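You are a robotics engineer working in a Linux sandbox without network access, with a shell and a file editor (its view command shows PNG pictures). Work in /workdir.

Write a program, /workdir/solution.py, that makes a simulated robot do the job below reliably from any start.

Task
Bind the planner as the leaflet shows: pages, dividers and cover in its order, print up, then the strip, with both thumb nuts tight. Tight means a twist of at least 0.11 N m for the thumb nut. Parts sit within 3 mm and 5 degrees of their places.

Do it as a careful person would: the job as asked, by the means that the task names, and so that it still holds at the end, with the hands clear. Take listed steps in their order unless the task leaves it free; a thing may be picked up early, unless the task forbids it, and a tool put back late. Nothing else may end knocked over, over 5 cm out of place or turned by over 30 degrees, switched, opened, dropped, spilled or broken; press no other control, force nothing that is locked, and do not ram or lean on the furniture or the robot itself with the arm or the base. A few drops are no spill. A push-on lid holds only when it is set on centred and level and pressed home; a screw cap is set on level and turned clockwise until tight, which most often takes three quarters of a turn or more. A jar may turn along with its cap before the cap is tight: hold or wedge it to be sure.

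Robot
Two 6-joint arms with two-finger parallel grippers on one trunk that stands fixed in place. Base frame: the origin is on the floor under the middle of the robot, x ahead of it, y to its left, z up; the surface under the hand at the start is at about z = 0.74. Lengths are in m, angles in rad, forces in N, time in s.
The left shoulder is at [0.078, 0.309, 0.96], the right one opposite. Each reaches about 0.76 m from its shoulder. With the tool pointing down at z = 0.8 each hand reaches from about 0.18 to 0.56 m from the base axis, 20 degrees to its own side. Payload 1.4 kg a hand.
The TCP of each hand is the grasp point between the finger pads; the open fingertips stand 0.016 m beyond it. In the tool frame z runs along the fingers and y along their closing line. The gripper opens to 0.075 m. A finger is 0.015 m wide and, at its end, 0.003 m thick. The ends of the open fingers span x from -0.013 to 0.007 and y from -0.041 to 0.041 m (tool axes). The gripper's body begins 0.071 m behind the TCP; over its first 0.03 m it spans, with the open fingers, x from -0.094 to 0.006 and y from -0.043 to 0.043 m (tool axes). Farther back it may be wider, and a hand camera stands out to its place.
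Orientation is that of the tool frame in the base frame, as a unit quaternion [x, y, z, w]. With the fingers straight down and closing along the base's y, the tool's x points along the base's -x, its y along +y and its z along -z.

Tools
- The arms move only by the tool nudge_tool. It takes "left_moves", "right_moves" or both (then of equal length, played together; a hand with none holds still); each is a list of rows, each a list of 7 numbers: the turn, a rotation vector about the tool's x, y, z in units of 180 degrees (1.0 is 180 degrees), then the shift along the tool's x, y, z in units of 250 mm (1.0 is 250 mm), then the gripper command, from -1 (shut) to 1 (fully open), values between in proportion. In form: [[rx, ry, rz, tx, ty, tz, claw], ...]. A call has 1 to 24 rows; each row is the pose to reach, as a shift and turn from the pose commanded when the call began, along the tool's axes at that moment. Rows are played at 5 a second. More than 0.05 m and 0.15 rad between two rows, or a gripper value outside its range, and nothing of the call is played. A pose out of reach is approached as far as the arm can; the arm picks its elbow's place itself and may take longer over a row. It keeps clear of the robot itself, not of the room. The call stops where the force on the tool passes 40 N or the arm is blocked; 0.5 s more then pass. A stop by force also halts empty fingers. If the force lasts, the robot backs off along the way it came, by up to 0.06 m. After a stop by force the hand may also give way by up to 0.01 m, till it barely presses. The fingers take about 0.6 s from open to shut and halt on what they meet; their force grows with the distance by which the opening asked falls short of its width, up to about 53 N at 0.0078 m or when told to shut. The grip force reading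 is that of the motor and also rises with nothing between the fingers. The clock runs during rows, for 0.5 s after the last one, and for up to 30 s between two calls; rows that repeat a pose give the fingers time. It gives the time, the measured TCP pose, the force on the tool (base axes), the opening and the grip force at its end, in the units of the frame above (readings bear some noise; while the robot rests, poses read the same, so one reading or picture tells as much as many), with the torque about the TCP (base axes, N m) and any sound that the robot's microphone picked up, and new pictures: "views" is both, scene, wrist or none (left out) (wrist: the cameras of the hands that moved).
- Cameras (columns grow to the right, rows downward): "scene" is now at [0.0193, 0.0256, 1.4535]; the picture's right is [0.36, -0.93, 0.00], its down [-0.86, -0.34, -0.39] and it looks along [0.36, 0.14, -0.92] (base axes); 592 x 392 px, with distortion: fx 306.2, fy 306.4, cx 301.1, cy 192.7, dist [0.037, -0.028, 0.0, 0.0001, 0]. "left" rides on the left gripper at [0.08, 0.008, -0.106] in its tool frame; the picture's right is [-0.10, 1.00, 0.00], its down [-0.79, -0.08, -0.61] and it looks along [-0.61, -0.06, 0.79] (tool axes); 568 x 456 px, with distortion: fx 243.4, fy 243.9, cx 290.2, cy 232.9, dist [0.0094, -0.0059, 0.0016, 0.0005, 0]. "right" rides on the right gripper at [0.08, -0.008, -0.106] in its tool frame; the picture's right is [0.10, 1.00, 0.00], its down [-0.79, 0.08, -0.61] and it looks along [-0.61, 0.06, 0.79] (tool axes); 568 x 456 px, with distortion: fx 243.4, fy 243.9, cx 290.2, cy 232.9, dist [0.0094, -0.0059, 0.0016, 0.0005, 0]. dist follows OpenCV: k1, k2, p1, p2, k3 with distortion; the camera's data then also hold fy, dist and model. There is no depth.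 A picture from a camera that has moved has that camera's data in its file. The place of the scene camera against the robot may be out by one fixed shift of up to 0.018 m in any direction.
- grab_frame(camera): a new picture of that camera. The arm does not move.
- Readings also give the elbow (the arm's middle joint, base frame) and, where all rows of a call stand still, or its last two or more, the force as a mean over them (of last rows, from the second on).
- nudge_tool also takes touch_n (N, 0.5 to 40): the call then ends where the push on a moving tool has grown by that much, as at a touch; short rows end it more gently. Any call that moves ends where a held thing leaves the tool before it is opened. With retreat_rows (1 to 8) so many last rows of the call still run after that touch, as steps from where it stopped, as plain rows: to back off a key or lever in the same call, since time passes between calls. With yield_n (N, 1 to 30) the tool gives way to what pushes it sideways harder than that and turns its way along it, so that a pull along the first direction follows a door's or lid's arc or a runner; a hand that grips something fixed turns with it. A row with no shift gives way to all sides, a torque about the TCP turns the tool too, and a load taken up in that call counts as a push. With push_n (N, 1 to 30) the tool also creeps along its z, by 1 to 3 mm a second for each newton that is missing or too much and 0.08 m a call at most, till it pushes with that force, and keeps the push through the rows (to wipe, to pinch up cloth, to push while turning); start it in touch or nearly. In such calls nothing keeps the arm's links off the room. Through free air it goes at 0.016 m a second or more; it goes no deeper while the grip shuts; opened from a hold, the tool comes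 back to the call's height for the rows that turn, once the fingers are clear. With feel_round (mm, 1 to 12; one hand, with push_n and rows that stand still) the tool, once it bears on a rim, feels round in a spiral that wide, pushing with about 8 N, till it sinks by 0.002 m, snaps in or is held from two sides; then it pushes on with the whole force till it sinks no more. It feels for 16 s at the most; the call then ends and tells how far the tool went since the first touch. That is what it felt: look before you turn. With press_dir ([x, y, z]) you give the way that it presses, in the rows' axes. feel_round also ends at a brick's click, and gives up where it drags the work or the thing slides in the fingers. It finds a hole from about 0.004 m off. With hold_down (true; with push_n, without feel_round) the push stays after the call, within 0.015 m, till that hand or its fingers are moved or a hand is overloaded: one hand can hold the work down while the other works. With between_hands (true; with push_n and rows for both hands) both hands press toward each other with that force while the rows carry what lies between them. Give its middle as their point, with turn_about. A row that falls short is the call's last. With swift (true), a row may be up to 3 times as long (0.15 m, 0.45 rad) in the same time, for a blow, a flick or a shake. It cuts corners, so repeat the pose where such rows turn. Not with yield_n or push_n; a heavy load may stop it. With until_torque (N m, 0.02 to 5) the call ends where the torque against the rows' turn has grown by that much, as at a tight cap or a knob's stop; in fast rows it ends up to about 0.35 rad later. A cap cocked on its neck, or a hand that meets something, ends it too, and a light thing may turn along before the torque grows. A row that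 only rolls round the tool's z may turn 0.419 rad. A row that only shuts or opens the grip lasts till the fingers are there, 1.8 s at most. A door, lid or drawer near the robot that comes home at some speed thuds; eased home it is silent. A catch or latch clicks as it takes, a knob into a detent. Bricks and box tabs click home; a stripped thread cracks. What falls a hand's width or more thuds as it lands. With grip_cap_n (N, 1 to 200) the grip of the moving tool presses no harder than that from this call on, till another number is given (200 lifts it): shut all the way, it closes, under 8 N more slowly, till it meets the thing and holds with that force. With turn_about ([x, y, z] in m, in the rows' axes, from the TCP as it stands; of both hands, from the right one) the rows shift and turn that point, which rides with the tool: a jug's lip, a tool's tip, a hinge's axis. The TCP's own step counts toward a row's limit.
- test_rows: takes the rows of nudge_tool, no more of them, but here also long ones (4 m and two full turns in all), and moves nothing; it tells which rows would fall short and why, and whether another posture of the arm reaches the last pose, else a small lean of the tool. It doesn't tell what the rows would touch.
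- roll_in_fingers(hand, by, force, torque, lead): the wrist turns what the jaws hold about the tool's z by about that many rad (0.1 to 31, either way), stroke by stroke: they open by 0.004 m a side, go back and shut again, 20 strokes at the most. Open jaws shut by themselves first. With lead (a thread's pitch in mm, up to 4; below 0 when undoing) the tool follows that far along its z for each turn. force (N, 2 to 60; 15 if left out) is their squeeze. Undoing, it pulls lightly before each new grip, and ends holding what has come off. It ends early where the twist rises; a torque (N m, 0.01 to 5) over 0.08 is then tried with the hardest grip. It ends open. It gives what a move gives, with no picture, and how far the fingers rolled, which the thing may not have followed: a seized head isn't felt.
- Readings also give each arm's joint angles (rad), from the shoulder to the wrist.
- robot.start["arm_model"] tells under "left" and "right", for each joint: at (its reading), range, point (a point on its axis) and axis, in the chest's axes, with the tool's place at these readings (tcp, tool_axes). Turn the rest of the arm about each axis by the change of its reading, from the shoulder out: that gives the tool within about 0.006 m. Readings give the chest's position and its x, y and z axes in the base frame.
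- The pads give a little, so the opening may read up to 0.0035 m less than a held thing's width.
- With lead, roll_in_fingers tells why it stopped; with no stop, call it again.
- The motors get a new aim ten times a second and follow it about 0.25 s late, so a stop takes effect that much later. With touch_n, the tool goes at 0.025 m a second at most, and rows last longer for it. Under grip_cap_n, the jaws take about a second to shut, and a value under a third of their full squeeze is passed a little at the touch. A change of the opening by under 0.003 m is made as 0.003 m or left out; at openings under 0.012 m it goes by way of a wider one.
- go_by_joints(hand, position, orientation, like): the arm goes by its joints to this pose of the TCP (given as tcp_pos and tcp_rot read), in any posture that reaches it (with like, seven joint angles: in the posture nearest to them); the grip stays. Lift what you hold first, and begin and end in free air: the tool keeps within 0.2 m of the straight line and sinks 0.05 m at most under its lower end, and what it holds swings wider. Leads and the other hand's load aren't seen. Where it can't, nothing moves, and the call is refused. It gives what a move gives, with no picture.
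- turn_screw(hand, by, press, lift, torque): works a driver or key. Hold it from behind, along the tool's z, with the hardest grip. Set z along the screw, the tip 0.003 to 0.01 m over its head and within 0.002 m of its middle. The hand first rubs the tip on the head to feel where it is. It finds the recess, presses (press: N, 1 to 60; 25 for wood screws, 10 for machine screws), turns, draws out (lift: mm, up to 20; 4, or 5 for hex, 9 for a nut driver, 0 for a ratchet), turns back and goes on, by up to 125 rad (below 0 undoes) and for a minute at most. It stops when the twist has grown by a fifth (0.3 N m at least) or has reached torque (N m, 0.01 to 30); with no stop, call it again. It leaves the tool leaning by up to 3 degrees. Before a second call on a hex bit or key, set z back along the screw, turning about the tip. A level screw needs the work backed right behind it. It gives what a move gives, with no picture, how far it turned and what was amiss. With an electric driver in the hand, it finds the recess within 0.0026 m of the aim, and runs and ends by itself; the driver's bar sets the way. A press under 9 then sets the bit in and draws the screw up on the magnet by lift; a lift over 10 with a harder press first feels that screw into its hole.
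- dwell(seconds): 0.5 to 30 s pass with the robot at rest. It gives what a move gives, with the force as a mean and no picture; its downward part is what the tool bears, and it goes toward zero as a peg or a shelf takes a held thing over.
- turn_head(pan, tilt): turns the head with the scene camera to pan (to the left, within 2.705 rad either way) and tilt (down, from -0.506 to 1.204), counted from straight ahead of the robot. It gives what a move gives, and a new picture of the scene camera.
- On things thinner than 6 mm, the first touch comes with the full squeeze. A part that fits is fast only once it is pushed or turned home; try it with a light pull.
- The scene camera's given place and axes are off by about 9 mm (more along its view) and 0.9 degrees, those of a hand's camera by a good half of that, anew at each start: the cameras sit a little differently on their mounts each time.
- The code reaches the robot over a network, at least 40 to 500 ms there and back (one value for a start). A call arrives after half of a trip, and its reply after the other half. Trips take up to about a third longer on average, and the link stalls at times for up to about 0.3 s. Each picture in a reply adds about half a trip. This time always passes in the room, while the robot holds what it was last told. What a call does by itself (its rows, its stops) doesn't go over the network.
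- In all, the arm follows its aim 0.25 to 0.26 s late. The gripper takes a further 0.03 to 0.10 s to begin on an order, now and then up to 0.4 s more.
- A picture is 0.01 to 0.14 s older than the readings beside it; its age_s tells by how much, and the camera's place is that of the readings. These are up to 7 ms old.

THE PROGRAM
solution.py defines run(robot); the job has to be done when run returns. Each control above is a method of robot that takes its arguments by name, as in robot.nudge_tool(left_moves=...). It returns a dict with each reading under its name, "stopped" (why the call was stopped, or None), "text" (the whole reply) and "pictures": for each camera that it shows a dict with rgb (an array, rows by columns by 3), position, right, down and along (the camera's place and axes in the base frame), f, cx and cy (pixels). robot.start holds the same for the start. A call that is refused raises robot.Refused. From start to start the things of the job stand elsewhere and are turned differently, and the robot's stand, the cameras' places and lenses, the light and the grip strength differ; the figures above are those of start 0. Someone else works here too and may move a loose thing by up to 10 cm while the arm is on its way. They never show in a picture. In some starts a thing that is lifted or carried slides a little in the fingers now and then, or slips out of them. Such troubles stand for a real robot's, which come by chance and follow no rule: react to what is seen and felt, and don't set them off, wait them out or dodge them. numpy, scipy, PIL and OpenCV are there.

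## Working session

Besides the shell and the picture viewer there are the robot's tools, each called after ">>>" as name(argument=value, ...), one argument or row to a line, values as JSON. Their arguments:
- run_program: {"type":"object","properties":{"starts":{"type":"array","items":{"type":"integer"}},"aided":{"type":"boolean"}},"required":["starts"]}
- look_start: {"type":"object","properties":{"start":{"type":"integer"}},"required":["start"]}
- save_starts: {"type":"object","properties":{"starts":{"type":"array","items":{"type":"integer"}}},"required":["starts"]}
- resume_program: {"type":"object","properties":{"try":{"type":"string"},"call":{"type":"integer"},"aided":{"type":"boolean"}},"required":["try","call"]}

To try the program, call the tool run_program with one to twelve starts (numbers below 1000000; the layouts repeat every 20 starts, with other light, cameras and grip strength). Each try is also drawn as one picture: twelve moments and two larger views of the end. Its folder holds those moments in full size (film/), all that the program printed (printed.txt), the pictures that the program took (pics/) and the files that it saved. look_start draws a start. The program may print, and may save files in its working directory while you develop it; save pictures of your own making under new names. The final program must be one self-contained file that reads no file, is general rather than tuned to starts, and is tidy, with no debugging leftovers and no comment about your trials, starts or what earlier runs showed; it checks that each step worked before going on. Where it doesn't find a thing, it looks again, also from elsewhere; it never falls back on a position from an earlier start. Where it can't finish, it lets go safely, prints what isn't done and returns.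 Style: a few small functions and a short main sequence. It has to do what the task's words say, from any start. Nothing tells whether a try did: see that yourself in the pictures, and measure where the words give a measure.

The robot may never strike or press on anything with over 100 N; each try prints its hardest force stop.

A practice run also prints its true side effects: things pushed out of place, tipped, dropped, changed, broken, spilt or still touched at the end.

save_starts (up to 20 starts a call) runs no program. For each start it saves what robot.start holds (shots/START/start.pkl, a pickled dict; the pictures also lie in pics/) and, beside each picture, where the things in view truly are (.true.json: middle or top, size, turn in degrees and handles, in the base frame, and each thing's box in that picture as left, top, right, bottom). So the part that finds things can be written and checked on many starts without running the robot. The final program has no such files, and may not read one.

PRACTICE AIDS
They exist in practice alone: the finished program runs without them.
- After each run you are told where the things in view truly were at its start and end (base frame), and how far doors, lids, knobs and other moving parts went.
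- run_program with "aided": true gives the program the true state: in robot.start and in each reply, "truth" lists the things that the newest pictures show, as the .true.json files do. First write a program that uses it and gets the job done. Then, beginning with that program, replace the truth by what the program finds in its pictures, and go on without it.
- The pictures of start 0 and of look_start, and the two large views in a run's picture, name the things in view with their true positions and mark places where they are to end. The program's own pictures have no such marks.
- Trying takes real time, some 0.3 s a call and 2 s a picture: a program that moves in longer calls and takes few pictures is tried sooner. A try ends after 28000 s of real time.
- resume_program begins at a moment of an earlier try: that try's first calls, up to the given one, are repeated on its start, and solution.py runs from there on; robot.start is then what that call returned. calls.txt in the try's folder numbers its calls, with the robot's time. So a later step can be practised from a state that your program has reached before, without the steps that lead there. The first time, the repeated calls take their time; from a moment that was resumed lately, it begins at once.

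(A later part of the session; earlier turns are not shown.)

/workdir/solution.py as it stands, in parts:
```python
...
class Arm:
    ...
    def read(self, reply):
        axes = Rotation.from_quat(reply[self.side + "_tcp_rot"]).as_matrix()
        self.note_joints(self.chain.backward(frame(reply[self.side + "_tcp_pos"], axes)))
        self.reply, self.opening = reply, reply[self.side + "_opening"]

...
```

View /workdir/runs/049_start76/film.png

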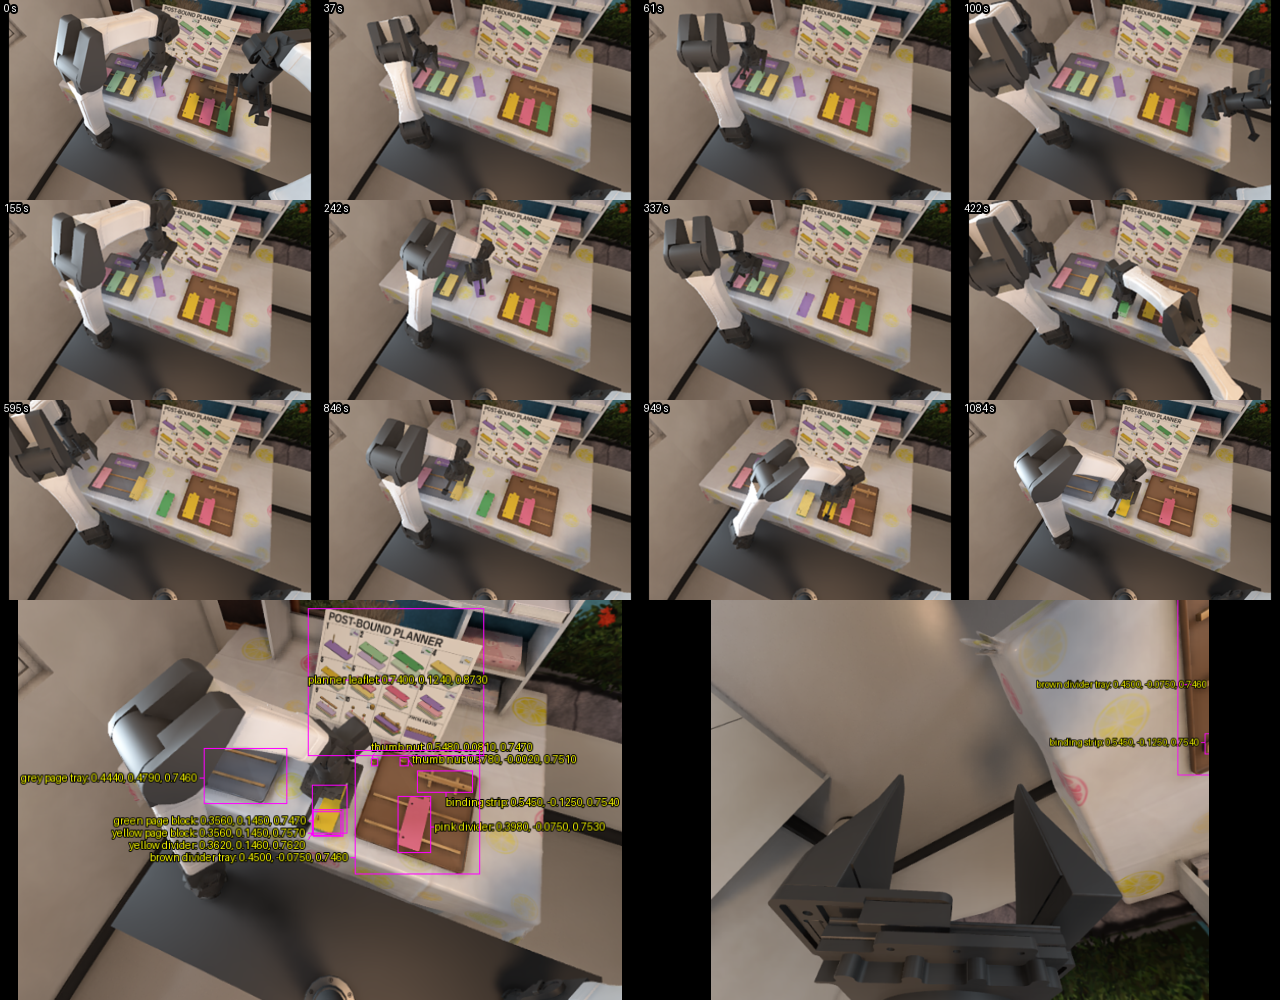

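```bash
cd /workdir && stat -c '%y %z %n' runs/04[3-9]* | cut -c12-19,47-55,72- ; ls -ltr --time-style=+%H:%M:%S -d *.py src_* | tail -32 | awk '{print $6,$7}'
```

```text
17:41:19 17:41:19 runs/043_start63
17:38:41 17:38:41 runs/043_start64
16:59:55 16:59:55 runs/043_start68
17:12:37 17:12:37 runs/043_start74
19:18:41 19:18:41 runs/044_start66
19:37:52 19:37:52 runs/044_start69
19:30:12 19:30:12 runs/044_start75
19:32:26 19:32:26 runs/044_start77
19:25:58 19:25:58 runs/044_start78
20:44:57 20:44:57 runs/045_start62
20:32:59 20:32:59 runs/045_start65
20:57:07 20:57:07 runs/045_start67
20:35:35 20:35:35 runs/045_start71
20:54:16 20:54:16 runs/045_start72
20:48:01 20:48:01 runs/045_start83
22:06:51 22:06:51 runs/046_start103
21:50:43 21:50:43 runs/046_start70
21:20:55 21:20:55 runs/046_start73
22:32:45 22:32:45 runs/047_start73
22:51:21 22:51:21 runs/048_start76
23:31:57 23:31:57 runs/048_start79
23:45:03 23:45:03 runs/049_start76
19:39:42 t87.py
19:40:48 p46.py
19:40:48 lint.py
19:41:25 core_before_tidy.py
19:41:25 p47.py
20:58:19 t80.py
20:59:35 t81.py
21:00:23 p40.py
21:00:23 src_045
22:16:41 t82.py
22:19:36 src_046
22:19:36 p50.py
22:19:37 u1.py
22:20:10 p51.py
22:20:14 u2.py
22:21:08 p52.py
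22:21:08 u3.py
22:22:32 p53.py
22:22:49 mkx.py
22:22:49 x_state.py
22:22:50 x1.py
22:32:59 u4.py
22:33:22 p54.py
23:32:27 solution_048.py
23:32:37 u5.py
23:33:11 u6.py
23:36:05 src_048
23:36:05 p55.py
23:36:05 u7.py
23:36:19 x2.py
23:45:19 core.py
23:45:19 solution.py
```

>>> run_program(
  starts=[96],
)

```text
start 96: the program ran to its end; ended at 2520 s after 1051 calls; force stops 0; side effects: none; picture: runs/050_start96/film.png
truly, at the start (base frame, m): planner back cover middle [0.455, 0.226, 0.764], turned -148.0 degrees; green page block middle [0.389, 0.474, 0.756], turned 3.0 degrees; green divider middle [0.398, -0.163, 0.753], turned 0.0 degrees; yellow page block middle [0.394, 0.386, 0.756], turned 3.0 degrees; yellow divider middle [0.398, 0.013, 0.753], turned 0.0 degrees; pink page block middle [0.383, 0.562, 0.756], turned 3.0 degrees; pink divider middle [0.398, -0.075, 0.753], turned 0.0 degrees; planner front cover middle [0.538, 0.483, 0.753], turned -87.0 degrees; binding strip middle [0.545, -0.125, 0.754], turned -90.0 degrees; thumb nut middle [0.578, -0.002, 0.751], turned 125.0 degrees; thumb nut middle [0.548, 0.081, 0.747], turned 177.0 degrees; brown divider tray middle [0.45, -0.075, 0.746], turned -90.0 degrees; grey page tray middle [0.444, 0.477, 0.746], turned -87.0 degrees
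truly, at the end (base frame, m): planner back cover middle [0.356, 0.134, 0.764], turned -18.0 degrees; green page block middle [0.356, 0.133, 0.747], turned -18.0 degrees; green divider middle [0.361, 0.133, 0.752], turned -18.0 degrees; yellow page block middle [0.355, 0.134, 0.756], turned -18.0 degrees; yellow divider middle [0.361, 0.133, 0.761], turned -18.0 degrees; pink page block middle [0.355, 0.134, 0.766], turned -18.0 degrees; pink divider middle [0.361, 0.133, 0.771], turned -18.0 degrees; planner front cover middle [0.355, 0.134, 0.773], turned -18.0 degrees; binding strip middle [0.361, 0.151, 0.777], turned 163.0 degrees; thumb nut middle [0.312, 0.167, 0.786], turned -112.0 degrees; thumb nut middle [0.411, 0.135, 0.786], turned -2.0 degrees; grey page tray middle [0.444, 0.477, 0.746], turned -87.0 degrees
truly, parts that move: pink notebook cover turns from 0 (shut) to 185 (open) degrees: -0 at the start, -0 to -0 on the way, -0 at the end; lilac notebook cover turns from 0 (shut) to 185 (open) degrees: -0 at the start, -0 to -0 on the way, -0 at the end; four-sticker case lid turns from 0 (shut) to 175 (open) degrees: -0 at the start, -0 to -0 on the way, -0 at the end
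The planner is bound and both thumb nuts are tight.
```

View /workdir/runs/050_start96/film.png

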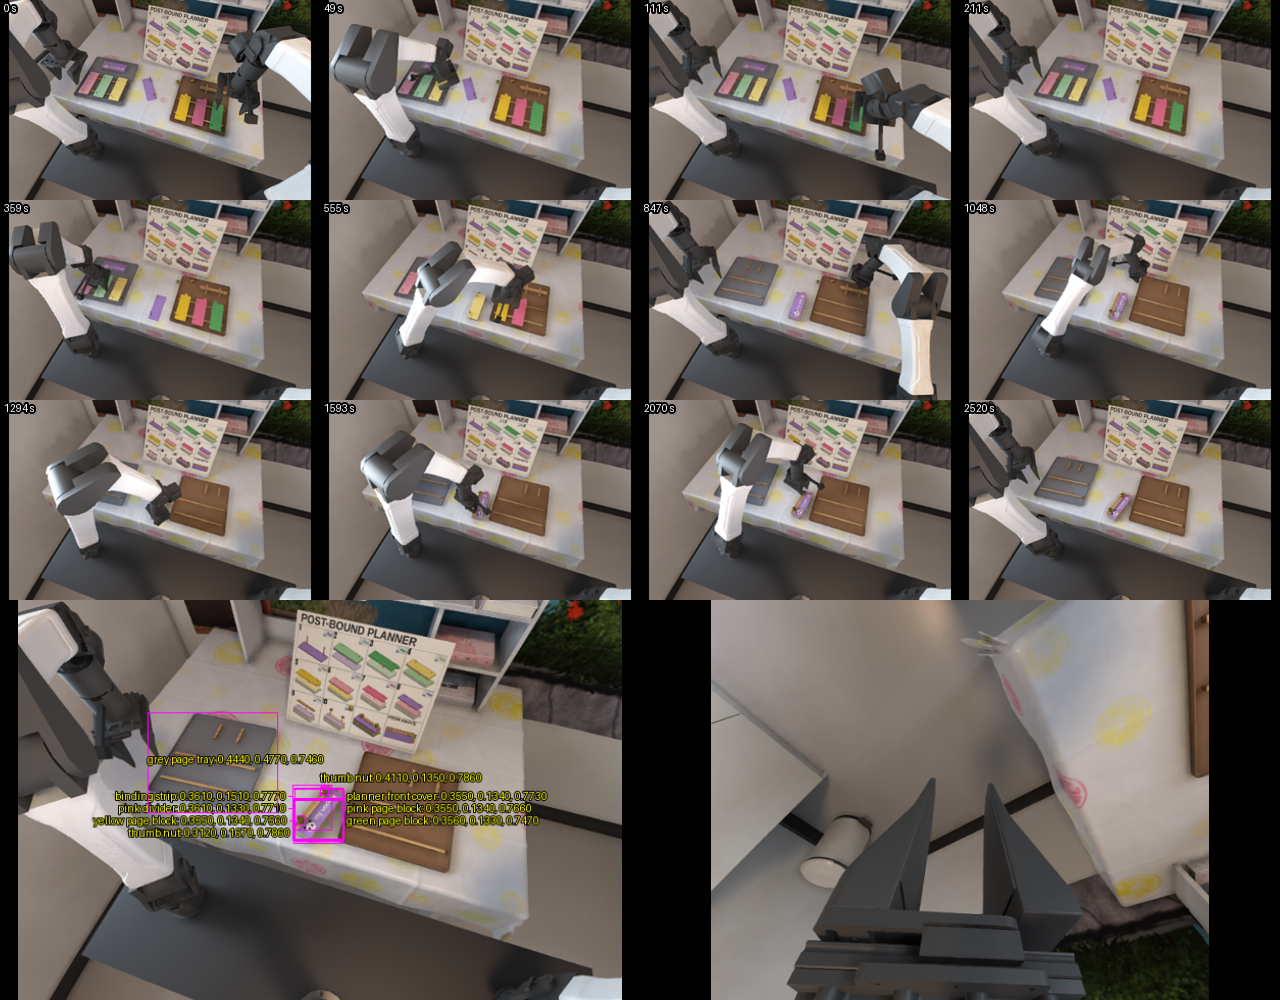

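```bash
cd /workdir && cat runs/050_start96/printed.txt && grep -nE 'note\(|open\(|pickle|truth|LOG' solution.py | head; python3 -c "import ast;ast.parse(open('solution.py').read());print('parses')"; grep -nE '^(import|from) ' solution.py; tail -50 solution.py
```

```text
The planner is bound and both thumb nuts are tight.
parses
6:import functools
7:import itertools
8:from dataclasses import dataclass, field, replace
10:import cv2
11:import numpy as np
12:from scipy.ndimage import gaussian_filter1d
13:from scipy.optimize import least_squares
14:from scipy.spatial.transform import Rotation
            return
        strayed = apart(home, nut.pose) > 0.012
        stops = (stops + 1) * stroke(bench, arm, nut, (home - nut.pose)[:3, 3] * (strayed, strayed, 0))
        arm.claw = 0.045


# ---------------------------------------------------------------- the job

def recover(bench):
    """After a mishap: lays back what is still held and lifts the open hands."""
    for arm in bench.arms:
        if holds_load(arm):
            rise(arm)
            try:
                set_down(arm, arm.load.pose)
            except Trouble as trouble:
                print(trouble)
        if arm.load is not None:
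            arm.load.pose = levelled(arm.carried, arm.load.pose[2, 3])
        if arm.load is not None or arm.hand[2, 3] < CLEAR:
            let_go(arm)
        arm.claw = OPEN


def insist(bench, step, *parts):
    """Does the step, and starts it afresh if something goes wrong."""
    for _ in range(12):
        try:
            return step(bench, *parts)
        except Trouble as trouble:
            print(f"Trying again: {trouble}.")
            recover(bench)
    raise Missing("a step failed again and again")


def run(robot):
    bench = Bench(robot)
    try:
        take_stock(bench)
        insist(bench, settle_planner)
        for step, parts in ((bind, bench.sheets), (put_on, bench.nuts), (tighten, bench.nuts)):
            for part in parts:
                insist(bench, step, part)
    except (Missing, robot.Refused) as reason:
        print(f"Giving up: {reason}.")
        recover(bench)
    for arm in bench.arms:
        arm.park()
    undone = [part.name for part in bench.sheets + bench.nuts if not (part.tight if part.round else part.on_posts)]
    print(f"Not done: {', '.join(undone)}." if undone else "The planner is bound and both thumb nuts are tight.")
```

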